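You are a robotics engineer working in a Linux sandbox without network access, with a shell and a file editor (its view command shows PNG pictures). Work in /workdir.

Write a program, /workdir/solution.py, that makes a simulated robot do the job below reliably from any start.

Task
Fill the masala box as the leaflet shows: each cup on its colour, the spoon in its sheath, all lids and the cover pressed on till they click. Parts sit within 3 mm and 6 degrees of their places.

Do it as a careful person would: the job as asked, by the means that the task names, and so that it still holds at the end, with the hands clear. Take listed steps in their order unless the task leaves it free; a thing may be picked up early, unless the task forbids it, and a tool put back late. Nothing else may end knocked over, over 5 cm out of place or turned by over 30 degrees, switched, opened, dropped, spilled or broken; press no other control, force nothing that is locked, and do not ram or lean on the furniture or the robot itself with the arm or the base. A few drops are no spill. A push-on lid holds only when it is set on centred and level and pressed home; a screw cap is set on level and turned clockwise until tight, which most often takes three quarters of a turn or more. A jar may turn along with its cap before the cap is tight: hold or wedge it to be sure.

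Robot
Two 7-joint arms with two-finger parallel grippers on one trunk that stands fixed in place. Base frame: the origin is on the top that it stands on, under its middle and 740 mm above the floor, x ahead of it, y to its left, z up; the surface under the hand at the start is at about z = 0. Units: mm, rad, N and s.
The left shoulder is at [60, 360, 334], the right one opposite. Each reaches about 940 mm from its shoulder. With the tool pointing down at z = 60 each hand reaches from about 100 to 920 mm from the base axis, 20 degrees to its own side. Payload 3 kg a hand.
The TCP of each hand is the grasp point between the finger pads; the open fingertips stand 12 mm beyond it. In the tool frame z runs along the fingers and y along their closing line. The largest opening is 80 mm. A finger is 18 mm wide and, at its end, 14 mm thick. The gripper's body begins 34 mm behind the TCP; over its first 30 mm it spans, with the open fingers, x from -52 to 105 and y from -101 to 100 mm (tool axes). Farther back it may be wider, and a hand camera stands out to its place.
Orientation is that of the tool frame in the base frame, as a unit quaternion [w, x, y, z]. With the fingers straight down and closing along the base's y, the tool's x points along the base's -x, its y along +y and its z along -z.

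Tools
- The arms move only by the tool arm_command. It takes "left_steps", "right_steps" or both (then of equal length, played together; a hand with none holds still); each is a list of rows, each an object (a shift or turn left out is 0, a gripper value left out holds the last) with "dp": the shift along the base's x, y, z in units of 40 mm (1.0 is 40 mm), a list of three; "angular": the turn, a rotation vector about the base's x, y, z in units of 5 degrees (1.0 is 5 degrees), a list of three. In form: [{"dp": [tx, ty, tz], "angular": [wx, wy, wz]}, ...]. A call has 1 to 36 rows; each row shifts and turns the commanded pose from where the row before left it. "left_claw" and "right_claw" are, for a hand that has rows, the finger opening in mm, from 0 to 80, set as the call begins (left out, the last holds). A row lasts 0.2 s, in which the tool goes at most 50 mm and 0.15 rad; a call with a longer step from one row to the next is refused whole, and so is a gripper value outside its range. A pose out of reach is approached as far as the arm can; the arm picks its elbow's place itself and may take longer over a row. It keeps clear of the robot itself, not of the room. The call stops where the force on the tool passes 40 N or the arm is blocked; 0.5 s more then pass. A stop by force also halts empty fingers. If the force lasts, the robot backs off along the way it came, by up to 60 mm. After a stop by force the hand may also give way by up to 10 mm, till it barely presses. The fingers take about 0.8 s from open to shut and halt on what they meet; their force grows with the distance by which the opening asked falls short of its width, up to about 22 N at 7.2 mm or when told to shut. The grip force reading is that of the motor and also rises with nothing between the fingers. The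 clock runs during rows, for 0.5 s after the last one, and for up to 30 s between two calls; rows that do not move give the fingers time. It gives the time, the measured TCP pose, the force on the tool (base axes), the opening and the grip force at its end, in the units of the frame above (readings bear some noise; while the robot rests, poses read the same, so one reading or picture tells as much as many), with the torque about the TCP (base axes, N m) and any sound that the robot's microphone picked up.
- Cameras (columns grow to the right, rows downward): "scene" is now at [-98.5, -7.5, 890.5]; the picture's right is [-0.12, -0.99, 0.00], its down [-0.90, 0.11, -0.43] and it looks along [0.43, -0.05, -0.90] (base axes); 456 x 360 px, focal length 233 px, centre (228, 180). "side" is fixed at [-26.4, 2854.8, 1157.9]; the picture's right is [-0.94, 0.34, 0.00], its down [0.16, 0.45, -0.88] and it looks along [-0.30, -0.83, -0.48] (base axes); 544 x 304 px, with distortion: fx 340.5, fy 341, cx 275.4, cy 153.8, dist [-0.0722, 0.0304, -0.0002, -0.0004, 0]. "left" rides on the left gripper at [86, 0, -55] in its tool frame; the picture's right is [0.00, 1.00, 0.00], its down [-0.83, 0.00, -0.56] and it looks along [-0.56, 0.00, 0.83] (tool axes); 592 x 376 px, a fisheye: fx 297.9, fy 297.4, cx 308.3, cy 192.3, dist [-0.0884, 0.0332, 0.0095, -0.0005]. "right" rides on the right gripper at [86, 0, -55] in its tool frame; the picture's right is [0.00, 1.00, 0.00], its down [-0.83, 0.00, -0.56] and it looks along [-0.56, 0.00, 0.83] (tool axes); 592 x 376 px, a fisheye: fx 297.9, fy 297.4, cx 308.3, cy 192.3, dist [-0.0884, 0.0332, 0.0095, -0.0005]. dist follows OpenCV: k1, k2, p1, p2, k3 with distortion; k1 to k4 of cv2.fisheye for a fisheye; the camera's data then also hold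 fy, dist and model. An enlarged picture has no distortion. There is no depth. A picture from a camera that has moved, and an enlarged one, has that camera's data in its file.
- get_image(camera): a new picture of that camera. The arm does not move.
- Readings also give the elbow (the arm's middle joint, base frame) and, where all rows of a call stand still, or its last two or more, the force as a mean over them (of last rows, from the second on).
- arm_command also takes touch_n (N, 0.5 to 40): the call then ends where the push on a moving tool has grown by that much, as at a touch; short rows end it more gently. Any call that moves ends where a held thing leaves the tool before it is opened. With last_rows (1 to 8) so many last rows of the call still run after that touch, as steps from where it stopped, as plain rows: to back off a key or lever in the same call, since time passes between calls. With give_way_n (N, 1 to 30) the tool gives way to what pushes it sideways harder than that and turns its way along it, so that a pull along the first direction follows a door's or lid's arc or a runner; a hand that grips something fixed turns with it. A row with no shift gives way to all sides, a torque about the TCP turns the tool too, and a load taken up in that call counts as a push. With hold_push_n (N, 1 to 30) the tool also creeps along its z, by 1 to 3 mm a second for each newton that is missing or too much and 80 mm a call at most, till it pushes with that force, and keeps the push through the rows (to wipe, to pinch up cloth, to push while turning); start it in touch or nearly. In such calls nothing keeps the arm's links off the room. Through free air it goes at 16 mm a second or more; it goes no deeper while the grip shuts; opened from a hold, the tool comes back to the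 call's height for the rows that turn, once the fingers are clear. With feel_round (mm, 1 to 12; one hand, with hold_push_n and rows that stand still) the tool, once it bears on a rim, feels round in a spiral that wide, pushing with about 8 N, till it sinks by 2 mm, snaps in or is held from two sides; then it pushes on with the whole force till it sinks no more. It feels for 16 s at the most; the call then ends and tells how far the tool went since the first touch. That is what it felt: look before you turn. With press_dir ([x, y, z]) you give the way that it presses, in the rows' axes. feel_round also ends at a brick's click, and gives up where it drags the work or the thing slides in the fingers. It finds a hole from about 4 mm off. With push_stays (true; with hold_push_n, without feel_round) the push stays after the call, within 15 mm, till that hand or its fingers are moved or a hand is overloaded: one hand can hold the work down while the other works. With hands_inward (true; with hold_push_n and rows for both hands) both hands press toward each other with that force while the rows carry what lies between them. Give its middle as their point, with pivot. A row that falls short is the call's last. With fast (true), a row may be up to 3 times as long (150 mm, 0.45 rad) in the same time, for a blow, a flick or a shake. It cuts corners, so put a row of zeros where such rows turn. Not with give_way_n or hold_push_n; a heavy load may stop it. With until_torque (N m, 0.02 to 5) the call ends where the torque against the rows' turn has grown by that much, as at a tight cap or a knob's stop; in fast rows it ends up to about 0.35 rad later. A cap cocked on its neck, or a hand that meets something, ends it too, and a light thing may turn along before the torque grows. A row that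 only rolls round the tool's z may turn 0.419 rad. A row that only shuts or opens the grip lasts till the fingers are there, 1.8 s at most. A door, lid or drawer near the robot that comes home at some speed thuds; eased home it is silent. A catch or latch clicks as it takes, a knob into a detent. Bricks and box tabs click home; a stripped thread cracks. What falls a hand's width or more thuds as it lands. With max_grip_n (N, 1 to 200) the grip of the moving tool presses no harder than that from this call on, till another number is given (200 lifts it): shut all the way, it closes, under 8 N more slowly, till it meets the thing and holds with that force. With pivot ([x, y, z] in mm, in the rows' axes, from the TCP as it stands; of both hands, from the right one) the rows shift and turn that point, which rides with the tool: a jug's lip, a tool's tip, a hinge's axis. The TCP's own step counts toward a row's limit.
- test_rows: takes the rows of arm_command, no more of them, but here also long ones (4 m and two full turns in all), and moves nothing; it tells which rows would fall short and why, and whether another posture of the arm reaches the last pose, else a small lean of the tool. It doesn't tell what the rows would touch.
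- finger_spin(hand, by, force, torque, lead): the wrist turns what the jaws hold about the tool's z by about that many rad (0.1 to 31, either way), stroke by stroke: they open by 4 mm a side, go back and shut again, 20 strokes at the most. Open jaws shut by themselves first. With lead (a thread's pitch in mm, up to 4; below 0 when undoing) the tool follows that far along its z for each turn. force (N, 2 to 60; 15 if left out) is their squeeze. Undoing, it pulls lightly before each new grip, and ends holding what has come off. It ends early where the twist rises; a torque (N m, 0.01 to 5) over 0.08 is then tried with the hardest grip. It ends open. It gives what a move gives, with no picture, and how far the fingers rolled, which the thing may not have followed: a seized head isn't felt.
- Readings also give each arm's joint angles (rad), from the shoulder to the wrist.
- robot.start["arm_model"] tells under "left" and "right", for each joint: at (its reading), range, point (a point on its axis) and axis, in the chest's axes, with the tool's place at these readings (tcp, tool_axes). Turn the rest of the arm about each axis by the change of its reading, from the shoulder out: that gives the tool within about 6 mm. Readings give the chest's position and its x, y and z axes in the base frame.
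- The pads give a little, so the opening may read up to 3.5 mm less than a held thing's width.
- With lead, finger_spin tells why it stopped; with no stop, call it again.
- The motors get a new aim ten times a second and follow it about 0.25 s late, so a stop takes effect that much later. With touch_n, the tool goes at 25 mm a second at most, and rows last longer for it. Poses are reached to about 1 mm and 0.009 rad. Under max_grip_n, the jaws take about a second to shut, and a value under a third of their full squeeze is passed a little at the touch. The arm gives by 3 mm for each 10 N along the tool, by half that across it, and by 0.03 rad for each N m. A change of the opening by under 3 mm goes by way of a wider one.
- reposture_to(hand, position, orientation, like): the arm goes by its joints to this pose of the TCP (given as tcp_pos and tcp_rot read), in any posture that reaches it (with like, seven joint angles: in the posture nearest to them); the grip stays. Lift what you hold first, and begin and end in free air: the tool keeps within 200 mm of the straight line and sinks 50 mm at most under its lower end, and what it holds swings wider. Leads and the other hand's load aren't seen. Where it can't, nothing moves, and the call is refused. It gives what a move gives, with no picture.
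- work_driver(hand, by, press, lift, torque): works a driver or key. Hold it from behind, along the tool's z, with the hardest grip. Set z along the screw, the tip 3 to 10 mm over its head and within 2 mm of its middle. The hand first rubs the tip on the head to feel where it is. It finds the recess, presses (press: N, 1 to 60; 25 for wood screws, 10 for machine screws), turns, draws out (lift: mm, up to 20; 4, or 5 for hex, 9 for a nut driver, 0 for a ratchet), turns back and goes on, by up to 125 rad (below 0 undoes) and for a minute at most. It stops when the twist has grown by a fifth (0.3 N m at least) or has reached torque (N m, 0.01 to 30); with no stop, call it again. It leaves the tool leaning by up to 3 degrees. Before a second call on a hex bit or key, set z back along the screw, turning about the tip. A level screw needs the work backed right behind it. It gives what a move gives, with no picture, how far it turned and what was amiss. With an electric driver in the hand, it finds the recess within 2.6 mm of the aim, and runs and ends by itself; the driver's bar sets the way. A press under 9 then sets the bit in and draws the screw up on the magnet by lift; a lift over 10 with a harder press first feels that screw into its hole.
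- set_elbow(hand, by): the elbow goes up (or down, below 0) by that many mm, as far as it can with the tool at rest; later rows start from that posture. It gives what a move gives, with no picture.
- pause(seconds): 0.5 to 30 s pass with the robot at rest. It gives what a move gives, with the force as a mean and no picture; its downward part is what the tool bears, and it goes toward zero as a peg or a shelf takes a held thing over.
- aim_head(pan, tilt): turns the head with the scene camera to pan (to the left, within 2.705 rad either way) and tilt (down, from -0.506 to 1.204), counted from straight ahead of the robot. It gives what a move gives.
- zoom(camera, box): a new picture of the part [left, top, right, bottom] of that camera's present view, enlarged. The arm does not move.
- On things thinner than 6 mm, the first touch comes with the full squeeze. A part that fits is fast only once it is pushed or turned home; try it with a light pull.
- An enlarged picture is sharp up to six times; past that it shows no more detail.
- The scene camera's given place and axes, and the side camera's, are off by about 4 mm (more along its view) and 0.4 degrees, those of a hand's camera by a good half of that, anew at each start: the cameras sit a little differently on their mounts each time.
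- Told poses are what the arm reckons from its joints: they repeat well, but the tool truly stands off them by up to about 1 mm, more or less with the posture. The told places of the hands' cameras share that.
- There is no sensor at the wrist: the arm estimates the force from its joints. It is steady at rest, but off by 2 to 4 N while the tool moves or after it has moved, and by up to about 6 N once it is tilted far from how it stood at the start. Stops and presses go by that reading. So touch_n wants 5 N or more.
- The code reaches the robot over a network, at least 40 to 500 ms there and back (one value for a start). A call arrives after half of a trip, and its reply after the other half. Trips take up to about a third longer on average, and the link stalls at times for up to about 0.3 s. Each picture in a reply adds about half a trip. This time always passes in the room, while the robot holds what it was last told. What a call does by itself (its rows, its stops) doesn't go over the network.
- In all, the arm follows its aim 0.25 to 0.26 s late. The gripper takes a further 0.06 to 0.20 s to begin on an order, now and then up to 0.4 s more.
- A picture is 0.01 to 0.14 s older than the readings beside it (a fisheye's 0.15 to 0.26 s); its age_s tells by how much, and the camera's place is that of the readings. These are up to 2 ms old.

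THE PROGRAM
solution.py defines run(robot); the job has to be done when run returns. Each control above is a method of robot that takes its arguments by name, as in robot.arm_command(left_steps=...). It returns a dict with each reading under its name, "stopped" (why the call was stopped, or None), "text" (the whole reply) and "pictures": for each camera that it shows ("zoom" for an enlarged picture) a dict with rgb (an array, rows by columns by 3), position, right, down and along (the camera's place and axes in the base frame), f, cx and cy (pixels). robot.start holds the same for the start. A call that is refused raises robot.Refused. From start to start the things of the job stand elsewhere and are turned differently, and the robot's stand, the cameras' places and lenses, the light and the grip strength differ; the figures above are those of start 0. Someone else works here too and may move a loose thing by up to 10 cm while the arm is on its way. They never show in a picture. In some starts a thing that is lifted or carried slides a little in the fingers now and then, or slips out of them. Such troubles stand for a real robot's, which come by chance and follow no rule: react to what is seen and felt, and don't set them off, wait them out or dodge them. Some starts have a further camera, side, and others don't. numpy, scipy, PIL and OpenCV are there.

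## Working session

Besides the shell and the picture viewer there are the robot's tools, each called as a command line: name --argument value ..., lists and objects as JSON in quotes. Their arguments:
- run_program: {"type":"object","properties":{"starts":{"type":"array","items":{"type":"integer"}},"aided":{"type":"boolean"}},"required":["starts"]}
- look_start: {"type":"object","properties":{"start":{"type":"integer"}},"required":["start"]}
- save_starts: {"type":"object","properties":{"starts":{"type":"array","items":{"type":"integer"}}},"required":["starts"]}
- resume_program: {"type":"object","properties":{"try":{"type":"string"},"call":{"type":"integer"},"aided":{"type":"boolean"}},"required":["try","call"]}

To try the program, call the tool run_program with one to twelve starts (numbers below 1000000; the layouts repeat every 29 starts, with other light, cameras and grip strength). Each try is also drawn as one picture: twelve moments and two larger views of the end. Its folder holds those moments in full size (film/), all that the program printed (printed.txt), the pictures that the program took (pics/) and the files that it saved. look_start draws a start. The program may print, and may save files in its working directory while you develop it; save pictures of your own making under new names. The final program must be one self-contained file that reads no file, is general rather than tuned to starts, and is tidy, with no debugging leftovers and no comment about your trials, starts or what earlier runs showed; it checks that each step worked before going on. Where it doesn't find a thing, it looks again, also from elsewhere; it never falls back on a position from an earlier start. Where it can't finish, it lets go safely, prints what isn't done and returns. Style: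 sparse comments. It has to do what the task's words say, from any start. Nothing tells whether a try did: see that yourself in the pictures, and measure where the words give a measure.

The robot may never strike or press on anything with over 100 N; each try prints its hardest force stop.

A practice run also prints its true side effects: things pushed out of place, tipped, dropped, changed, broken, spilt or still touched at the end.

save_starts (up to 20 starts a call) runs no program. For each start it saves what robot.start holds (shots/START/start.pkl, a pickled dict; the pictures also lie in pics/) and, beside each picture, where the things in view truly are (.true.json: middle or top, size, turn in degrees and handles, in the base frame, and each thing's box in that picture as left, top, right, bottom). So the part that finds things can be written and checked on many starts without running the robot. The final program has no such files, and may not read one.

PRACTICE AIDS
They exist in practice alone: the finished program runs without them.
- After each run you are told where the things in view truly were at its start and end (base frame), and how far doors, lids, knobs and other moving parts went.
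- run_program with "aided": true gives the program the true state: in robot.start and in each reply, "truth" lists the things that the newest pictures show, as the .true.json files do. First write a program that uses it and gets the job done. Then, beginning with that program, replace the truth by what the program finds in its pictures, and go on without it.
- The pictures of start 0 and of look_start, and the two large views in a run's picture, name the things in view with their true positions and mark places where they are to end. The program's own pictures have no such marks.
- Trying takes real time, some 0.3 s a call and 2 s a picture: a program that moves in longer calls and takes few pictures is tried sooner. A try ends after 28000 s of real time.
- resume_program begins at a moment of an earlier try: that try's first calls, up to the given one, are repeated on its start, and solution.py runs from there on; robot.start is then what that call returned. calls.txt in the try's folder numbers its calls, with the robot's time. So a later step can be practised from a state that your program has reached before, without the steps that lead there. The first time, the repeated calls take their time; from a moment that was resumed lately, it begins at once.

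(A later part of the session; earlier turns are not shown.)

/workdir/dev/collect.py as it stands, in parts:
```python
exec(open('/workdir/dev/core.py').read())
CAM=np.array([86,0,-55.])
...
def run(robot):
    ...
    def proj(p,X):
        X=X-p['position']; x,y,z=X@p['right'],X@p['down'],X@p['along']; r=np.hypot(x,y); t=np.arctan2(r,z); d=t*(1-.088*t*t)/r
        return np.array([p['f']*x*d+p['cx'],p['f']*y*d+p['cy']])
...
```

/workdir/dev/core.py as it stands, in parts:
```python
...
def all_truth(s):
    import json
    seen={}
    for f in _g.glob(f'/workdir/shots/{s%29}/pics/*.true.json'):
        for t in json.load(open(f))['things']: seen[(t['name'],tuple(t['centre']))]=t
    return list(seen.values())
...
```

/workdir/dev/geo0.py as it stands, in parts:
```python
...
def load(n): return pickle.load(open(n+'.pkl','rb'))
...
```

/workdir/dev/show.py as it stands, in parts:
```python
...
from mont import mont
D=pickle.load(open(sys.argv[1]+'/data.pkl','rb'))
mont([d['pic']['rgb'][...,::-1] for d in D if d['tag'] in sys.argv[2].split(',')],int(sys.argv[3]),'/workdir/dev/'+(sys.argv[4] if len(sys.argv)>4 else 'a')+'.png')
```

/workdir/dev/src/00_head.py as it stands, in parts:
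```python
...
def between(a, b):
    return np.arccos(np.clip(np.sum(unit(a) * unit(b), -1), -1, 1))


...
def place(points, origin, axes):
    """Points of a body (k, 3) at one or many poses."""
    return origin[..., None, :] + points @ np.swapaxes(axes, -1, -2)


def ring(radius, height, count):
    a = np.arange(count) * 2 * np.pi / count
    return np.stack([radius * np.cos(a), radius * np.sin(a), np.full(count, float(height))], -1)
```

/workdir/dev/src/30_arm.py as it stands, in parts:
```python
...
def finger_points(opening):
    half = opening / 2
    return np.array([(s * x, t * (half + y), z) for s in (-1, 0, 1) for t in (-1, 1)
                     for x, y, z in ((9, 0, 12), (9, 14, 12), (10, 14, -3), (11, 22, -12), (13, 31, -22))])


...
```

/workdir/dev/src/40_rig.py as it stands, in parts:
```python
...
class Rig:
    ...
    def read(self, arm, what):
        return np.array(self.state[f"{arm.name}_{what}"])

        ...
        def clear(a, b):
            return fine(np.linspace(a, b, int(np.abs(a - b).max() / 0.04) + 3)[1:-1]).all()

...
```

run_program --starts '[118,119,120,122,125,126,127,130,137,138,140,143]' --aided true

```text
start 118: the program ran to its end; ended at 63 s after 50 calls; force stops 0; side effects: none; picture: runs/012_start118/film.png
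truly, at the start (base frame, mm): masala box middle [363.0, -271.0, 33.0], turned -91.0 degrees; salt cup middle [172.0, 83.0, 19.0], turned 131.0 degrees; turmeric cup middle [345.0, -81.0, 31.0], turned 165.0 degrees; pepper cup middle [355.0, 249.0, 19.0], turned 70.0 degrees; chilli cup middle [230.0, 248.0, 19.0], turned 70.0 degrees; cardamom cup middle [509.0, 76.0, 31.0], turned 138.0 degrees; coriander cup middle [465.0, 219.0, 25.0], turned 173.0 degrees; fenugreek cup middle [324.0, 101.0, 31.0], turned -180.0 degrees; spice spoon middle [252.0, -55.0, 41.0], turned -90.0 degrees; cup lid middle [180.0, -42.0, 12.0], turned 65.0 degrees; cup lid middle [198.0, -173.0, 12.0], turned 163.0 degrees; cup lid middle [252.0, 155.0, 24.0], turned -90.0 degrees; cup lid middle [454.0, -20.0, 24.0], turned 8.0 degrees; cup lid middle [264.0, -499.0, 24.0], turned 99.0 degrees; cup lid middle [205.0, -291.0, 12.0], turned 158.0 degrees; cup lid middle [205.0, -637.0, 21.0], turned -26.0 degrees
truly, at the end (base frame, mm): masala box middle [363.0, -271.0, 33.0], turned -91.0 degrees; salt cup middle [172.0, 83.0, 19.0], turned 131.0 degrees; turmeric cup middle [345.0, -81.0, 31.0], turned 165.0 degrees; pepper cup middle [355.0, 249.0, 19.0], turned 70.0 degrees; chilli cup middle [230.0, 248.0, 19.0], turned 70.0 degrees; cardamom cup middle [509.0, 76.0, 31.0], turned 138.0 degrees; coriander cup middle [465.0, 219.0, 25.0], turned 173.0 degrees; fenugreek cup middle [324.0, 101.0, 31.0], turned -180.0 degrees; spice spoon middle [252.0, -55.0, 41.0], turned -90.0 degrees; cup lid middle [180.0, -42.0, 12.0], turned 65.0 degrees; cup lid middle [198.0, -173.0, 12.0], turned 163.0 degrees; cup lid middle [252.0, 155.0, 24.0], turned -90.0 degrees; cup lid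 middle [454.0, -20.0, 24.0], turned 8.0 degrees; cup lid middle [264.0, -499.0, 24.0], turned 99.0 degrees; cup lid middle [205.0, -291.0, 12.0], turned 158.0 degrees; cup lid middle [205.0, -637.0, 21.0], turned -26.0 degrees
26 151.1791591644287

start 119: the program ran to its end; ended at 58 s after 51 calls; force stops 0; side effects: none; picture: runs/012_start119/film.png
truly, at the start (base frame, mm): masala box middle [349.0, -155.0, 33.0], turned -171.0 degrees; salt cup middle [387.0, 74.0, 31.0], turned 81.0 degrees; turmeric cup middle [160.0, -97.0, 19.0], turned -3.0 degrees; pepper cup middle [312.0, 320.0, 25.0], turned 24.0 degrees; chilli cup middle [441.0, 155.0, 31.0], turned -94.0 degrees; cardamom cup middle [546.0, 176.0, 25.0], turned 85.0 degrees; coriander cup middle [472.0, 270.0, 31.0], turned -35.0 degrees; fenugreek cup middle [560.0, 264.0, 19.0], turned -8.0 degrees; spice spoon middle [252.0, 45.0, 41.0], turned -90.0 degrees; cup lid middle [176.0, 37.0, 12.0], turned 159.0 degrees; cup lid middle [153.0, 233.0, 12.0], turned 175.0 degrees; cup lid middle [221.0, 345.0, 12.0], turned 52.0 degrees; cup lid middle [245.0, 204.0, 24.0], turned 84.0 degrees; cup lid middle [152.0, -261.0, 12.0], turned 176.0 degrees; cup lid middle [295.0, -616.0, 18.0], turned -83.0 degrees; window cover middle [464.0, -507.0, 30.0], turned 169.0 degrees
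truly, at the end (base frame, mm): masala box middle [349.0, -155.0, 33.0], turned -171.0 degrees; salt cup middle [387.0, 74.0, 31.0], turned 81.0 degrees; turmeric cup middle [160.0, -97.0, 19.0], turned -3.0 degrees; pepper cup middle [312.0, 320.0, 25.0], turned 24.0 degrees; chilli cup middle [441.0, 155.0, 31.0], turned -94.0 degrees; cardamom cup middle [546.0, 176.0, 25.0], turned 85.0 degrees; coriander cup middle [472.0, 270.0, 31.0], turned -35.0 degrees; fenugreek cup middle [560.0, 264.0, 19.0], turned -8.0 degrees; spice spoon middle [252.0, 45.0, 41.0], turned -90.0 degrees; cup lid middle [176.0, 37.0, 12.0], turned 159.0 degrees; cup lid middle [153.0, 233.0, 12.0], turned 175.0 degrees; cup lid middle [221.0, 345.0, 12.0], turned 52.0 degrees; cup lid middle [245.0, 204.0, 24.0], turned 84.0 degrees; cup lid middle [152.0, -261.0, 12.0], turned 176.0 degrees; cup lid middle [160.0, -550.0, 12.0], turned 28.0 degrees; cup lid middle [295.0, -616.0, 18.0], turned -83.0 degrees
26 148.9045433998108

start 120: the program ran to its end; ended at 61 s after 53 calls; force stops 0; side effects: none; picture: runs/012_start120/film.png
truly, at the start (base frame, mm): masala box middle [397.0, -188.0, 33.0], turned -90.0 degrees; salt cup middle [431.0, 44.0, 31.0], turned 59.0 degrees; turmeric cup middle [343.0, -1.0, 27.0], turned -77.0 degrees; pepper cup middle [407.0, 283.0, 31.0], turned -60.0 degrees; chilli cup middle [195.0, 118.0, 25.0], turned 55.0 degrees; cardamom cup middle [438.0, 152.0, 31.0], turned 114.0 degrees; coriander cup middle [292.0, 262.0, 31.0], turned 175.0 degrees; fenugreek cup middle [563.0, 249.0, 19.0], turned 70.0 degrees; cup lid middle [203.0, -72.0, 12.0], turned -159.0 degrees; cup lid middle [285.0, 115.0, 24.0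], turned -3.0 degrees; cup lid middle [208.0, 235.0, 22.0], turned -59.0 degrees; cup lid middle [260.0, 352.0, 12.0], turned 131.0 degrees; cup lid middle [401.0, -363.0, 24.0], turned -42.0 degrees; cup lid middle [156.0, -259.0, 12.0], turned -97.0 degrees; window cover middle [389.0, -547.0, 30.0], turned 91.0 degrees; masala leaflet middle [644.0, -109.0, 133.0], turned -91.0 degrees
truly, at the end (base frame, mm): masala box middle [397.0, -188.0, 33.0], turned -90.0 degrees; salt cup middle [431.0, 44.0, 31.0], turned 59.0 degrees; turmeric cup middle [343.0, -1.0, 27.0], turned -77.0 degrees; pepper cup middle [407.0, 283.0, 31.0], turned -60.0 degrees; chilli cup middle [195.0, 118.0, 25.0], turned 55.0 degrees; cardamom cup middle [438.0, 152.0, 31.0], turned 114.0 degrees; coriander cup middle [292.0, 262.0, 31.0], turned 175.0 degrees; fenugreek cup middle [563.0, 249.0, 19.0], turned 70.0 degrees; spice spoon middle [252.0, 45.0, 41.0], turned -90.0 degrees; cup lid middle [203.0, -72.0, 12.0], turned -159.0 degrees; cup lid middle [285.0, 115.0, 24.0], turned -3.0 degrees; cup lid middle [208.0, 235.0, 22.0], turned -59.0 degrees; cup lid middle [260.0, 352.0, 12.0], turned 131.0 degrees; cup lid middle [401.0, -363.0, 24.0], turned -42.0 degrees; cup lid middle [156.0, -259.0, 12.0], turned -97.0 degrees; cup lid middle [208.0, -577.0, 24.0], turned 113.0 degrees
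28 139.58140873908997

start 122: the program ran to its end; ended at 58 s after 54 calls; force stops 0; side effects: none; picture: runs/012_start122/film.png
truly, at the start (base frame, mm): masala box middle [372.0, -245.0, 33.0], turned -90.0 degrees; salt cup middle [582.0, 38.0, 19.0], turned -112.0 degrees; turmeric cup middle [425.0, 248.0, 19.0], turned 13.0 degrees; pepper cup middle [494.0, -87.0, 31.0], turned -3.0 degrees; chilli cup middle [366.0, 122.0, 31.0], turned -179.0 degrees; cardamom cup middle [545.0, 153.0, 25.0], turned -6.0 degrees; coriander cup middle [329.0, 218.0, 25.0], turned 96.0 degrees; fenugreek cup middle [220.0, -245.0, 19.0], turned -55.0 degrees; spice spoon middle [252.0, -55.0, 41.0], turned -90.0 degrees; cup lid middle [174.0, -61.0, 12.0], turned 29.0 degrees; cup lid middle [388.0, -78.0, 24.0], turned 4.0 degrees; cup lid middle [246.0, 197.0, 24.0], turned 25.0 degrees; cup lid middle [402.0, 35.0, 24.0], turned 31.0 degrees; cup lid middle [239.0, -403.0, 22.0], turned -37.0 degrees; cup lid middle [238.0, -580.0, 24.0], turned 27.0 degrees; cup lid middle [173.0, -678.0, 12.0], turned 102.0 degrees
truly, at the end (base frame, mm): masala box middle [372.0, -245.0, 33.0], turned -90.0 degrees; salt cup middle [582.0, 38.0, 19.0], turned -112.0 degrees; turmeric cup middle [425.0, 248.0, 19.0], turned 13.0 degrees; pepper cup middle [494.0, -87.0, 31.0], turned -3.0 degrees; chilli cup middle [366.0, 122.0, 31.0], turned -179.0 degrees; cardamom cup middle [545.0, 153.0, 25.0], turned -6.0 degrees; coriander cup middle [329.0, 218.0, 25.0], turned 96.0 degrees; fenugreek cup middle [220.0, -245.0, 19.0], turned -55.0 degrees; spice spoon middle [252.0, -55.0, 41.0], turned -90.0 degrees; cup lid middle [174.0, -61.0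, 12.0], turned 29.0 degrees; cup lid middle [388.0, -78.0, 24.0], turned 4.0 degrees; cup lid middle [246.0, 197.0, 24.0], turned 25.0 degrees; cup lid middle [402.0, 35.0, 24.0], turned 31.0 degrees; cup lid middle [239.0, -403.0, 22.0], turned -37.0 degrees; cup lid middle [238.0, -580.0, 24.0], turned 27.0 degrees; cup lid middle [173.0, -678.0, 12.0], turned 102.0 degrees
survey 500 -150 the right arm cannot get there
27 147.68854331970215

start 125: the program ran to its end; ended at 53 s after 50 calls; force stops 0; side effects: none; picture: runs/012_start125/film.png
truly, at the start (base frame, mm): masala box middle [381.0, -124.0, 33.0], turned -88.0 degrees; salt cup middle [504.0, 69.0, 31.0], turned 85.0 degrees; turmeric cup middle [408.0, 55.0, 31.0], turned -90.0 degrees; pepper cup middle [487.0, 155.0, 31.0], turned -90.0 degrees; chilli cup middle [572.0, 292.0, 19.0], turned 31.0 degrees; cardamom cup middle [436.0, 257.0, 31.0], turned 76.0 degrees; coriander cup middle [573.0, 204.0, 19.0], turned -144.0 degrees; fenugreek cup middle [188.0, 38.0, 19.0], turned -170.0 degrees; cup lid middle [323.0, 50.0, 24.0], turned -3.0 degrees; cup lid middle [345.0, 355.0, 12.0], turned 127.0 degrees; cup lid middle [173.0, 288.0, 12.0], turned 121.0 degrees; cup lid middle [203.0, 139.0, 20.0], turned -109.0 degrees; cup lid middle [207.0, -461.0, 22.0], turned 85.0 degrees; cup lid middle [223.0, -271.0, 18.0], turned 91.0 degrees; window cover middle [442.0, -549.0, 29.0], turned 87.0 degrees; masala leaflet middle [651.0, -67.0, 133.0], turned -90.0 degrees
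truly, at the end (base frame, mm): masala box middle [381.0, -124.0, 33.0], turned -88.0 degrees; salt cup middle [504.0, 69.0, 31.0], turned 85.0 degrees; turmeric cup middle [408.0, 55.0, 31.0], turned -90.0 degrees; pepper cup middle [487.0, 155.0, 31.0], turned -90.0 degrees; chilli cup middle [572.0, 292.0, 19.0], turned 31.0 degrees; cardamom cup middle [436.0, 257.0, 31.0], turned 76.0 degrees; coriander cup middle [573.0, 204.0, 19.0], turned -144.0 degrees; fenugreek cup middle [188.0, 38.0, 19.0], turned -170.0 degrees; spice spoon middle [252.0, 45.0, 41.0], turned -90.0 degrees; cup lid middle [323.0, 50.0, 24.0], turned -3.0 degrees; cup lid middle [345.0, 355.0, 12.0], turned 127.0 degrees; cup lid middle [173.0, 288.0, 12.0], turned 121.0 degrees; cup lid middle [203.0, 139.0, 20.0], turned -109.0 degrees; cup lid middle [171.0, -543.0, 12.0], turned 90.0 degrees; cup lid middle [207.0, -461.0, 22.0], turned 85.0 degrees; cup lid middle [223.0, -271.0, 18.0], turned 91.0 degrees
26 139.97783017158508

start 126: the program ran to its end; ended at 51 s after 42 calls; force stops 0; side effects: none; picture: runs/012_start126/film.png
truly, at the start (base frame, mm): masala box middle [372.0, -245.0, 33.0], turned -90.0 degrees; salt cup middle [484.0, -105.0, 26.0], turned 170.0 degrees; turmeric cup middle [318.0, 236.0, 19.0], turned -7.0 degrees; pepper cup middle [527.0, 235.0, 19.0], turned -14.0 degrees; chilli cup middle [486.0, 65.0, 31.0], turned -120.0 degrees; cardamom cup middle [587.0, 143.0, 19.0], turned -174.0 degrees; coriander cup middle [330.0, 138.0, 31.0], turned 159.0 degrees; fenugreek cup middle [390.0, 236.0, 19.0], turned 6.0 degrees; spice spoon middle [252.0, -55.0, 41.0], turned -90.0 degrees; cup lid middle [333.0,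 -67.0, 24.0], turned 92.0 degrees; cup lid middle [161.0, 185.0, 12.0], turned 102.0 degrees; cup lid middle [166.0, 71.0, 12.0], turned -63.0 degrees; cup lid middle [384.0, 19.0, 24.0], turned 52.0 degrees; cup lid middle [188.0, -328.0, 12.0], turned -139.0 degrees; cup lid middle [302.0, -728.0, 12.0], turned 167.0 degrees; window cover middle [382.0, -473.0, 30.0], turned 96.0 degrees
truly, at the end (base frame, mm): masala box middle [372.0, -245.0, 33.0], turned -90.0 degrees; salt cup middle [484.0, -105.0, 26.0], turned 170.0 degrees; turmeric cup middle [318.0, 236.0, 19.0], turned -7.0 degrees; pepper cup middle [527.0, 235.0, 19.0], turned -14.0 degrees; chilli cup middle [486.0, 65.0, 31.0], turned -120.0 degrees; cardamom cup middle [587.0, 143.0, 19.0], turned -174.0 degrees; coriander cup middle [330.0, 138.0, 31.0], turned 159.0 degrees; fenugreek cup middle [390.0, 236.0, 19.0], turned 6.0 degrees; spice spoon middle [252.0, -55.0, 41.0], turned -90.0 degrees; cup lid middle [333.0, -67.0, 24.0], turned 92.0 degrees; cup lid middle [161.0, 185.0, 12.0], turned 102.0 degrees; cup lid middle [166.0, 71.0, 12.0], turned -63.0 degrees; cup lid middle [384.0, 19.0, 24.0], turned 52.0 degrees; cup lid middle [188.0, -328.0, 12.0], turned -139.0 degrees; cup lid middle [155.0, -637.0, 12.0], turned 42.0 degrees; cup lid middle [302.0, -728.0, 12.0], turned 167.0 degrees
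survey 500 -150 the right arm cannot get there
21 116.86870670318604

start 127: the program ran to its end; ended at 66 s after 48 calls; force stops 0; side effects: none; picture: runs/012_start127/film.png
truly, at the start (base frame, mm): masala box middle [214.0, -20.0, 33.0], turned -2.0 degrees; salt cup middle [459.0, -37.0, 19.0], turned -52.0 degrees; turmeric cup middle [278.0, 260.0, 31.0], turned -129.0 degrees; pepper cup middle [334.0, 371.0, 31.0], turned -85.0 degrees; chilli cup middle [294.0, 448.0, 19.0], turned 74.0 degrees; cardamom cup middle [487.0, 355.0, 31.0], turned -90.0 degrees; coriander cup middle [459.0, 446.0, 19.0], turned 110.0 degrees; fenugreek cup middle [170.0, 234.0, 19.0], turned 65.0 degrees; spice spoon middle [252.0, 145.0, 41.0], turned -90.0 degrees; cup lid middle [572.0, 361.0, 12.0], turned -92.0 degrees; cup lid middle [579.0, 280.0, 12.0], turned -77.0 degrees; cup lid middle [191.0, 433.0, 12.0], turned -29.0 degrees; cup lid middle [187.0, 147.0, 18.0], turned 23.0 degrees; cup lid middle [277.0, -212.0, 24.0], turned 168.0 degrees; cup lid middle [162.0, -247.0, 12.0], turned 74.0 degrees; cup lid middle [197.0, -483.0, 18.0], turned 175.0 degrees
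truly, at the end (base frame, mm): masala box middle [214.0, -20.0, 33.0], turned -2.0 degrees; salt cup middle [459.0, -37.0, 19.0], turned -52.0 degrees; turmeric cup middle [278.0, 260.0, 31.0], turned -129.0 degrees; pepper cup middle [334.0, 371.0, 31.0], turned -85.0 degrees; chilli cup middle [294.0, 448.0, 19.0], turned 74.0 degrees; cardamom cup middle [487.0, 355.0, 31.0], turned -90.0 degrees; coriander cup middle [459.0, 446.0, 19.0], turned 110.0 degrees; fenugreek cup middle [170.0, 234.0, 19.0], turned 65.0 degrees; spice spoon middle [252.0, 145.0, 41.0], turned -90.0 degrees; cup lid middle [572.0, 361.0, 12.0], turned -92.0 degrees; cup lid middle [579.0, 280.0, 12.0], turned -77.0 degrees; cup lid middle [191.0, 433.0, 12.0], turned -29.0 degrees; cup lid middle [187.0, 147.0, 18.0], turned 23.0 degrees; cup lid middle [277.0, -212.0, 24.0], turned 168.0 degrees; cup lid middle [162.0, -247.0, 12.0], turned 74.0 degrees; cup lid middle [197.0, -483.0, 18.0], turned 175.0 degrees
24 137.40679788589478

start 130: the program ran to its end; ended at 46 s after 35 calls; force stops 0; side effects: none; picture: runs/012_start130/film.png
truly, at the start (base frame, mm): masala box middle [377.0, -273.0, 33.0], turned -84.0 degrees; salt cup middle [410.0, 44.0, 31.0], turned 80.0 degrees; turmeric cup middle [170.0, -115.0, 19.0], turned 83.0 degrees; pepper cup middle [349.0, -99.0, 28.0], turned 147.0 degrees; chilli cup middle [283.0, 244.0, 19.0], turned -41.0 degrees; cardamom cup middle [489.0, -83.0, 31.0], turned -117.0 degrees; coriander cup middle [483.0, 138.0, 31.0], turned 135.0 degrees; fenugreek cup middle [545.0, 226.0, 19.0], turned 156.0 degrees; spice spoon middle [252.0, -55.0, 41.0], turned -90.0 degrees; cup lid middle [377.0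, 151.0, 24.0], turned -71.0 degrees; cup lid middle [413.0, 240.0, 12.0], turned 170.0 degrees; cup lid middle [259.0, 136.0, 24.0], turned -145.0 degrees; cup lid middle [157.0, 179.0, 12.0], turned -60.0 degrees; cup lid middle [155.0, -454.0, 12.0], turned 92.0 degrees; cup lid middle [191.0, -354.0, 12.0], turned -29.0 degrees; cup lid middle [263.0, -740.0, 12.0], turned 94.0 degrees
truly, at the end (base frame, mm): masala box middle [377.0, -273.0, 33.0], turned -84.0 degrees; salt cup middle [410.0, 44.0, 31.0], turned 80.0 degrees; turmeric cup middle [170.0, -115.0, 19.0], turned 83.0 degrees; pepper cup middle [349.0, -99.0, 28.0], turned 147.0 degrees; chilli cup middle [283.0, 244.0, 19.0], turned -41.0 degrees; cardamom cup middle [489.0, -83.0, 31.0], turned -117.0 degrees; coriander cup middle [483.0, 138.0, 31.0], turned 135.0 degrees; fenugreek cup middle [545.0, 226.0, 19.0], turned 156.0 degrees; spice spoon middle [252.0, -55.0, 41.0], turned -90.0 degrees; cup lid middle [377.0, 151.0, 24.0], turned -71.0 degrees; cup lid middle [413.0, 240.0, 12.0], turned 170.0 degrees; cup lid middle [259.0, 136.0, 24.0], turned -145.0 degrees; cup lid middle [157.0, 179.0, 12.0], turned -60.0 degrees; cup lid middle [155.0, -454.0, 12.0], turned 92.0 degrees; cup lid middle [191.0, -354.0, 12.0], turned -29.0 degrees; cup lid middle [263.0, -740.0, 12.0], turned 94.0 degrees
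close box [ 377. -273.    0.] the left arm cannot get there
18 101.94388794898987

start 137: the program ran to its end; ended at 56 s after 47 calls; force stops 0; side effects: none; picture: runs/012_start137/film.png
truly, at the start (base frame, mm): masala box middle [400.0, -158.0, 33.0], turned -87.0 degrees; salt cup middle [406.0, 190.0, 31.0], turned -13.0 degrees; turmeric cup middle [580.0, 214.0, 19.0], turned 179.0 degrees; pepper cup middle [170.0, 230.0, 19.0], turned -51.0 degrees; chilli cup middle [229.0, 149.0, 31.0], turned -95.0 degrees; cardamom cup middle [566.0, 293.0, 19.0], turned 5.0 degrees; coriander cup middle [225.0, 337.0, 19.0], turned 33.0 degrees; fenugreek cup middle [460.0, 97.0, 31.0], turned 80.0 degrees; cup lid middle [261.0, 233.0, 24.0], turned -123.0 degrees; cup lid middle [440.0, 336.0, 12.0], turned 100.0 degrees; cup lid middle [570.0, 117.0, 12.0], turned 87.0 degrees; cup lid middle [401.0, 18.0, 24.0], turned 77.0 degrees; cup lid middle [213.0, -40.0, 12.0], turned 171.0 degrees; cup lid middle [207.0, -308.0, 19.0], turned -162.0 degrees; window cover middle [424.0, -494.0, 30.0], turned -76.0 degrees; masala leaflet middle [642.0, -145.0, 133.0], turned -90.0 degrees
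truly, at the end (base frame, mm): masala box middle [400.0, -158.0, 33.0], turned -87.0 degrees; salt cup middle [406.0, 190.0, 31.0], turned -13.0 degrees; turmeric cup middle [580.0, 214.0, 19.0], turned 179.0 degrees; pepper cup middle [170.0, 230.0, 19.0], turned -51.0 degrees; chilli cup middle [229.0, 149.0, 31.0], turned -95.0 degrees; cardamom cup middle [566.0, 293.0, 19.0], turned 5.0 degrees; coriander cup middle [225.0, 337.0, 19.0], turned 33.0 degrees; fenugreek cup middle [460.0, 97.0, 31.0], turned 80.0 degrees; spice spoon middle [252.0, 45.0, 41.0], turned -90.0 degrees; cup lid middle [261.0, 233.0, 24.0], turned -123.0 degrees; cup lid middle [440.0, 336.0, 12.0], turned 100.0 degrees; cup lid middle [570.0, 117.0, 12.0], turned 87.0 degrees; cup lid middle [401.0, 18.0, 24.0], turned 77.0 degrees; cup lid middle [213.0, -40.0, 12.0], turned 171.0 degrees; cup lid middle [182.0, -419.0, 12.0], turned 162.0 degrees; cup lid middle [207.0, -308.0, 19.0], turned -162.0 degrees
24 140.47651600837708

start 138: the program ran to its end; ended at 61 s after 47 calls; force stops 0; side effects: none; picture: runs/012_start138/film.png
truly, at the start (base frame, mm): masala box middle [372.0, -245.0, 33.0], turned -90.0 degrees; salt cup middle [447.0, -104.0, 26.0], turned 84.0 degrees; turmeric cup middle [177.0, 199.0, 19.0], turned -16.0 degrees; pepper cup middle [327.0, -73.0, 31.0], turned 170.0 degrees; chilli cup middle [437.0, 96.0, 31.0], turned 103.0 degrees; cardamom cup middle [521.0, 188.0, 31.0], turned 32.0 degrees; coriander cup middle [576.0, 78.0, 19.0], turned -70.0 degrees; fenugreek cup middle [165.0, -269.0, 19.0], turned -134.0 degrees; cup lid middle [329.0, 155.0, 24.0], turned -90.0 degrees; cup lid middle [281.0, 251.0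, 12.0], turned -63.0 degrees; cup lid middle [166.0, -86.0, 12.0], turned -167.0 degrees; cup lid middle [257.0, 18.0, 24.0], turned -62.0 degrees; cup lid middle [212.0, -453.0, 23.0], turned 162.0 degrees; cup lid middle [308.0, -390.0, 21.0], turned -94.0 degrees; cup lid middle [185.0, -656.0, 12.0], turned 142.0 degrees; window cover middle [418.0, -545.0, 30.0], turned -90.0 degrees
truly, at the end (base frame, mm): masala box middle [372.0, -245.0, 33.0], turned -90.0 degrees; salt cup middle [447.0, -104.0, 26.0], turned 84.0 degrees; turmeric cup middle [177.0, 199.0, 19.0], turned -16.0 degrees; pepper cup middle [327.0, -73.0, 31.0], turned 170.0 degrees; chilli cup middle [437.0, 96.0, 31.0], turned 103.0 degrees; cardamom cup middle [521.0, 188.0, 31.0], turned 32.0 degrees; coriander cup middle [576.0, 78.0, 19.0], turned -70.0 degrees; fenugreek cup middle [165.0, -269.0, 19.0], turned -134.0 degrees; spice spoon middle [252.0, -55.0, 41.0], turned -90.0 degrees; cup lid middle [329.0, 155.0, 24.0], turned -90.0 degrees; cup lid middle [281.0, 251.0, 12.0], turned -63.0 degrees; cup lid middle [166.0, -86.0, 12.0], turned -167.0 degrees; cup lid middle [257.0, 18.0, 24.0], turned -62.0 degrees; cup lid middle [212.0, -453.0, 23.0], turned 162.0 degrees; cup lid middle [308.0, -390.0, 21.0], turned -94.0 degrees; cup lid middle [185.0, -656.0, 12.0], turned 142.0 degrees
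24 130.18531155586243

start 140: the program ran to its end; ended at 55 s after 50 calls; force stops 0; side effects: none; picture: runs/012_start140/film.png
truly, at the start (base frame, mm): masala box middle [419.0, -226.0, 33.0], turned 81.0 degrees; salt cup middle [465.0, 45.0, 31.0], turned 117.0 degrees; turmeric cup middle [288.0, -3.0, 31.0], turned -7.0 degrees; pepper cup middle [580.0, 64.0, 19.0], turned -22.0 degrees; chilli cup middle [385.0, 246.0, 19.0], turned 139.0 degrees; cardamom cup middle [264.0, 214.0, 26.0], turned 148.0 degrees; coriander cup middle [490.0, 224.0, 25.0], turned -79.0 degrees; fenugreek cup middle [199.0, 50.0, 25.0], turned 123.0 degrees; spice spoon middle [252.0, -55.0, 41.0], turned -90.0 degrees; cup lid middle [583.0, 149.0, 12.0], turned 22.0 degrees; cup lid middle [329.0, 77.0, 24.0], turned -90.0 degrees; cup lid middle [165.0, -121.0, 12.0], turned 81.0 degrees; cup lid middle [192.0, -231.0, 12.0], turned -7.0 degrees; cup lid middle [479.0, -391.0, 21.0], turned 105.0 degrees; cup lid middle [250.0, -339.0, 12.0], turned 35.0 degrees; cup lid middle [232.0, -699.0, 19.0], turned 144.0 degrees
truly, at the end (base frame, mm): masala box middle [419.0, -226.0, 33.0], turned 81.0 degrees; salt cup middle [465.0, 45.0, 31.0], turned 117.0 degrees; turmeric cup middle [288.0, -3.0, 31.0], turned -7.0 degrees; pepper cup middle [580.0, 64.0, 19.0], turned -22.0 degrees; chilli cup middle [385.0, 246.0, 19.0], turned 139.0 degrees; cardamom cup middle [264.0, 214.0, 26.0], turned 148.0 degrees; coriander cup middle [490.0, 224.0, 25.0], turned -79.0 degrees; fenugreek cup middle [199.0, 50.0, 25.0], turned 123.0 degrees; spice spoon middle [252.0, -55.0, 41.0], turned -90.0 degrees; cup lid middle [583.0, 149.0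, 12.0], turned 22.0 degrees; cup lid middle [329.0, 77.0, 24.0], turned -90.0 degrees; cup lid middle [165.0, -121.0, 12.0], turned 81.0 degrees; cup lid middle [192.0, -231.0, 12.0], turned -7.0 degrees; cup lid middle [479.0, -391.0, 21.0], turned 105.0 degrees; cup lid middle [250.0, -339.0, 12.0], turned 35.0 degrees; cup lid middle [232.0, -699.0, 19.0], turned 144.0 degrees
26 146.14103436470032

start 143: the program ran to its end; ended at 62 s after 50 calls; force stops 0; side effects: none; picture: runs/012_start143/film.png
truly, at the start (base frame, mm): masala box middle [326.0, -191.0, 33.0], turned -93.0 degrees; salt cup middle [354.0, 64.0, 31.0], turned -4.0 degrees; turmeric cup middle [113.0, 42.0, 19.0], turned 68.0 degrees; pepper cup middle [269.0, 267.0, 26.0], turned -74.0 degrees; chilli cup middle [522.0, 113.0, 19.0], turned 12.0 degrees; cardamom cup middle [262.0, 5.0, 31.0], turned 53.0 degrees; coriander cup middle [120.0, 152.0, 19.0], turned -102.0 degrees; fenugreek cup middle [131.0, -117.0, 19.0], turned -32.0 degrees; cup lid middle [357.0, 287.0, 12.0], turned -20.0 degrees; cup lid middle [508.0, 253.0, 12.0], turned -6.0 degrees; cup lid middle [180.0, 232.0, 23.0], turned -9.0 degrees; cup lid middle [275.0, 111.0, 24.0], turned -3.0 degrees; cup lid middle [147.0, -254.0, 12.0], turned -49.0 degrees; cup lid middle [383.0, -388.0, 24.0], turned 101.0 degrees; window cover middle [366.0, -589.0, 30.0], turned 165.0 degrees; masala leaflet middle [592.0, -195.0, 133.0], turned -90.0 degrees
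truly, at the end (base frame, mm): masala box middle [326.0, -191.0, 33.0], turned -93.0 degrees; salt cup middle [354.0, 64.0, 31.0], turned -4.0 degrees; turmeric cup middle [113.0, 42.0, 19.0], turned 68.0 degrees; pepper cup middle [269.0, 267.0, 26.0], turned -74.0 degrees; chilli cup middle [522.0, 113.0, 19.0], turned 12.0 degrees; cardamom cup middle [262.0, 5.0, 31.0], turned 53.0 degrees; coriander cup middle [120.0, 152.0, 19.0], turned -102.0 degrees; fenugreek cup middle [131.0, -117.0, 19.0], turned -32.0 degrees; spice spoon middle [202.0, -5.0, 41.0], turned -90.0 degrees; cup lid middle [357.0, 287.0, 12.0], turned -20.0 degrees; cup lid middle [508.0, 253.0, 12.0], turned -6.0 degrees; cup lid middle [180.0, 232.0, 23.0], turned -9.0 degrees; cup lid middle [275.0, 111.0, 24.0], turned -3.0 degrees; cup lid middle [147.0, -254.0, 12.0], turned -49.0 degrees; cup lid middle [157.0, -459.0, 23.0], turned -3.0 degrees; cup lid middle [383.0, -388.0, 24.0], turned 101.0 degrees
26 139.2586019039154
```

```bash
cd /workdir; cat > dev/src/10_view.py <<'E'
# ---------------------------------------------------------------- pictures

class View:
    """A picture, its camera and its edges."""

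    def __init__(self, picture, origin, axes, blocked=()):
        self.rgb = picture["rgb"].astype(np.float32)
        self.origin, self.axes = origin, axes
        self.focal = np.array([picture["f"], picture.get("fy", picture["f"])])
        self.centre = np.array([picture["cx"], picture["cy"]]) - 0.5
        self.fisheye = picture["dist"] if picture.get("model") == "fisheye" else None
        self.clear = np.zeros(self.rgb.shape[:2], np.float32)
        self.clear[3:-3, 3:-3] = 1
        if self.fisheye is not None:
            rows, columns = np.indices(self.clear.shape)
            self.clear[np.hypot(columns - self.centre[0], rows - self.centre[1]) > 0.93 * self.focal[0]] = 0
        for body in blocked:
            self.block(body)
        self.tone = np.log(self.rgb + 30)
        self.fields = {}

    def block(self, points):
        """Leaves out what a convex body hides."""
        ahead = points[between(points - self.origin, self.axes[:, 2]) < 1.3]
        if len(ahead) > 2:
            cv2.fillConvexPoly(self.clear, cv2.convexHull(self.project(ahead).round().astype(np.int32)), 0)

    def project(self, points):
        local = (points - self.origin) @ self.axes
        across, depth = local[..., :2], local[..., 2:]
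        if self.fisheye is None:
            return self.centre + self.focal * across / np.maximum(depth, 1)
        radius = np.linalg.norm(across, axis=-1, keepdims=True) + 1e-9
        angle = np.arctan2(radius, depth)
        return self.centre + self.focal * across / radius * angle * np.polyval([*self.fisheye[::-1], 1], angle ** 2)

    def pixel(self, point):
        """The size of a pixel at this point."""
        return np.linalg.norm(point - self.origin) / self.focal[0]

    @staticmethod
    def sample(image, uv):
        flat = uv.reshape(-1, 2).astype(np.float32)
        grid = np.pad(flat, ((0, -len(flat) % 256), (0, 0))).reshape(-1, 256, 2)
        values = cv2.remap(image, grid, None, cv2.INTER_LINEAR).reshape(-1, *image.shape[2:])
        return values[:len(flat)].reshape(uv.shape[:-1] + image.shape[2:])

    def colour(self, points):
        return self.sample(self.rgb, self.project(points))

    def shows(self, points):
        return self.sample(self.clear, self.project(points)) > 0.99

    def field(self, blur):
        if blur not in self.fields:
            if 0 not in self.fields:
                self.fields[0] = edge_field(self.tone)
            self.fields[blur] = spread(self.fields[0], blur)
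        return self.fields[blur]


def edge_field(tone):
    """Thin edges, each as its doubled direction; all that are plain to see count alike."""
    smooth = cv2.GaussianBlur(tone, None, 0.8)
    gx, gy = (cv2.Sobel(smooth, cv2.CV_32F, *order) / 8 for order in ((1, 0), (0, 1)))
    doubled = np.sum((gx + 1j * gy) ** 2, -1)
    strength = np.abs(doubled).astype(np.float32)
    normal = np.exp(0.5j * np.angle(doubled))
    rows, columns = np.indices(strength.shape)
    weight = strength / (strength + 0.025 ** 2)
    for side in (1, -1):
        beside = np.dstack([columns + side * normal.real, rows + side * normal.imag]).astype(np.float32)
        weight[strength < cv2.remap(strength, beside, None, cv2.INTER_LINEAR)] = 0
    return np.dstack([weight * (normal ** 2).real, weight * (normal ** 2).imag]).astype(np.float32)


def spread(edges, blur):
    wide = cv2.GaussianBlur(edges, None, blur) * np.float32(2.5 * blur)
    return wide / np.maximum(np.linalg.norm(wide, axis=-1, keepdims=True), 1)


E
cat > dev/data.py <<'E'
exec(open('/workdir/dev/core.py').read())
RUNS=sorted(_g.glob('/workdir/runs/01[12]_start*'))
def dset(r): return pickle.load(open(r+'/data.pkl','rb'))
def hand_bodies(opening):
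    f=finger_points(opening); f=np.vstack([f,f*[1,1,0]+[0,0,-34]])*[1.15,1,1]
    return [f[f[:,1]*s>0]+[0,-2*s,2] for s in (1,-1)]+[f[f[:,1]*s>0]+[0,2*s,0] for s in (1,-1)]+[np.array([(x,y,z) for x in (25,-25) for y in np.linspace(-105,105,15) for z in (-30,-60)],float)]
def mkview(d):
    p=d['pic']; return View(p,np.array(p['position']),np.array([p['right'],p['down'],p['along']]).T,[place(b,*d['pose']) for b in hand_bodies(d['opening'])])
def full_truth(D):
    seen={}
    for T in [d['truth'] for d in D]+[all_truth(D[0]['layout'])]:
        for t in T or []:
            if not any(u['name']==t['name'] and np.linalg.norm(np.subtract(u['centre'],t['centre']))<8 for u in seen.values()): seen[len(seen)]=t
    return list(seen.values())
E
cat > dev/t8.py <<'E'
exec(open('/workdir/dev/data.py').read())
import matplotlib
E
python3 -c "import matplotlib" 2>&1 | tail -1
cat > dev/t8.py <<'E'
exec(open('/workdir/dev/data.py').read())
S={}
for r in RUNS:
    D=dset(r); T=full_truth(D)
    if r==RUNS[0]: print(set(t['name'] for t in T)); print([t for t in T if 'leaflet' in t['name'] or 'board' in t['name'] or 'hold' in t['name']])
    for d in D:
        if d['tag']!='survey': continue
        v=mkview(d)
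        def add(n,P):
            if v.shows(P).all() and between(P.mean(0)-v.origin,-UP)<0.6: S.setdefault(n,[]).append(np.median(v.colour(P),0))
        for t in T:
            c=np.array(t['centre'])
            if t['name'].endswith(' cup'): add(t['name'],c+np.vstack([ring(6,12,8),ring(13,12,16)]))
            if t['name']=='cup lid' and not t['tilt']: add('lid%d'%c[2],c+ring(18,-2,24))
            if t['name']=='spice spoon': add('holder',c+ring(7.3,-9,24))
            if 'board' in t['name']: add('board',c+ring(100,6,80))
            if 'leaflet' in t['name']: add('leaflet',c+np.array([[-80,y,-110] for y in range(-150,150,5)]))
        add('table',np.array([*d['aim'],0])+ring(100,0,80)) if d['aim']==(500,-620) and d['layout'] in (0,11) or d['aim']==(250,-150) else 0
for n,a in sorted(S.items()):
    a=np.array(a); l=np.log(a+8)
    f=np.stack([l[:,0]-l[:,1],l[:,1]-l[:,2],a.max(1)],1)
    print(f'{n:14s}',len(a),' '.join(str(np.percentile(f[:,k],[0,10,50,90,100]).round(2 if k<2 else 0)) for k in range(3)))
E
python3 dev/t8.py
```

```text
ModuleNotFoundError: No module named 'matplotlib'
{'pepper cup', 'spice spoon', 'cardamom cup', 'masala box', 'cup lid', 'fenugreek cup', 'turmeric cup', 'window cover', 'chilli cup', 'coriander cup', 'salt cup'}
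[]
board          2 [0.16 0.17 0.21 0.25 0.26] [0.13 0.13 0.14 0.15 0.15] [73. 74. 76. 79. 80.]
cardamom cup   24 [-0.2  -0.18 -0.14 -0.12 -0.08] [0.67 0.7  0.75 0.78 0.79] [ 89.  96. 108. 125. 129.]
chilli cup     28 [1.06 1.08 1.12 1.14 1.17] [0.26 0.28 0.31 0.34 0.34] [105. 114. 135. 154. 157.]
coriander cup  21 [0.25 0.28 0.31 0.32 0.34] [0.49 0.51 0.54 0.56 0.58] [ 71.  93. 119. 134. 136.]
fenugreek cup  23 [0.42 0.43 0.47 0.5  0.57] [0.91 0.92 0.99 1.05 1.11] [ 81. 112. 130. 153. 172.]
holder         28 [0.07 0.15 0.19 0.24 0.32] [0.16 0.2  0.28 0.36 0.44] [ 70.  77. 112. 136. 158.]
leaflet        3 [0.02 0.03 0.03 0.13 0.16] [0.07 0.07 0.09 0.17 0.19] [114. 115. 118. 141. 147.]
lid12          86 [-0.24 -0.15 -0.11 -0.05  0.02] [0.06 0.08 0.13 0.17 0.2 ] [ 52.  64.  79.  89. 104.]
lid24          55 [-0.16 -0.04  0.06  0.11  0.17] [-0.04  0.03  0.07  0.12  0.14] [ 40.  47.  59.  78. 148.]
pepper cup     26 [0.06 0.09 0.12 0.14 0.15] [0.05 0.07 0.1  0.14 0.16] [16. 17. 26. 35. 37.]
salt cup       24 [-0.03  0.01  0.03  0.06  0.07] [0.03 0.03 0.06 0.09 0.12] [120. 154. 198. 215. 251.]
table          16 [-0.19 -0.16 -0.11  0.01  0.04] [0.09 0.12 0.16 0.21 0.3 ] [ 81.  86.  99. 120. 124.]
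turmeric cup   25 [0.23 0.27 0.32 0.35 0.39] [1.7  1.77 1.82 1.91 2.07] [135. 154. 178. 209. 229.]
```

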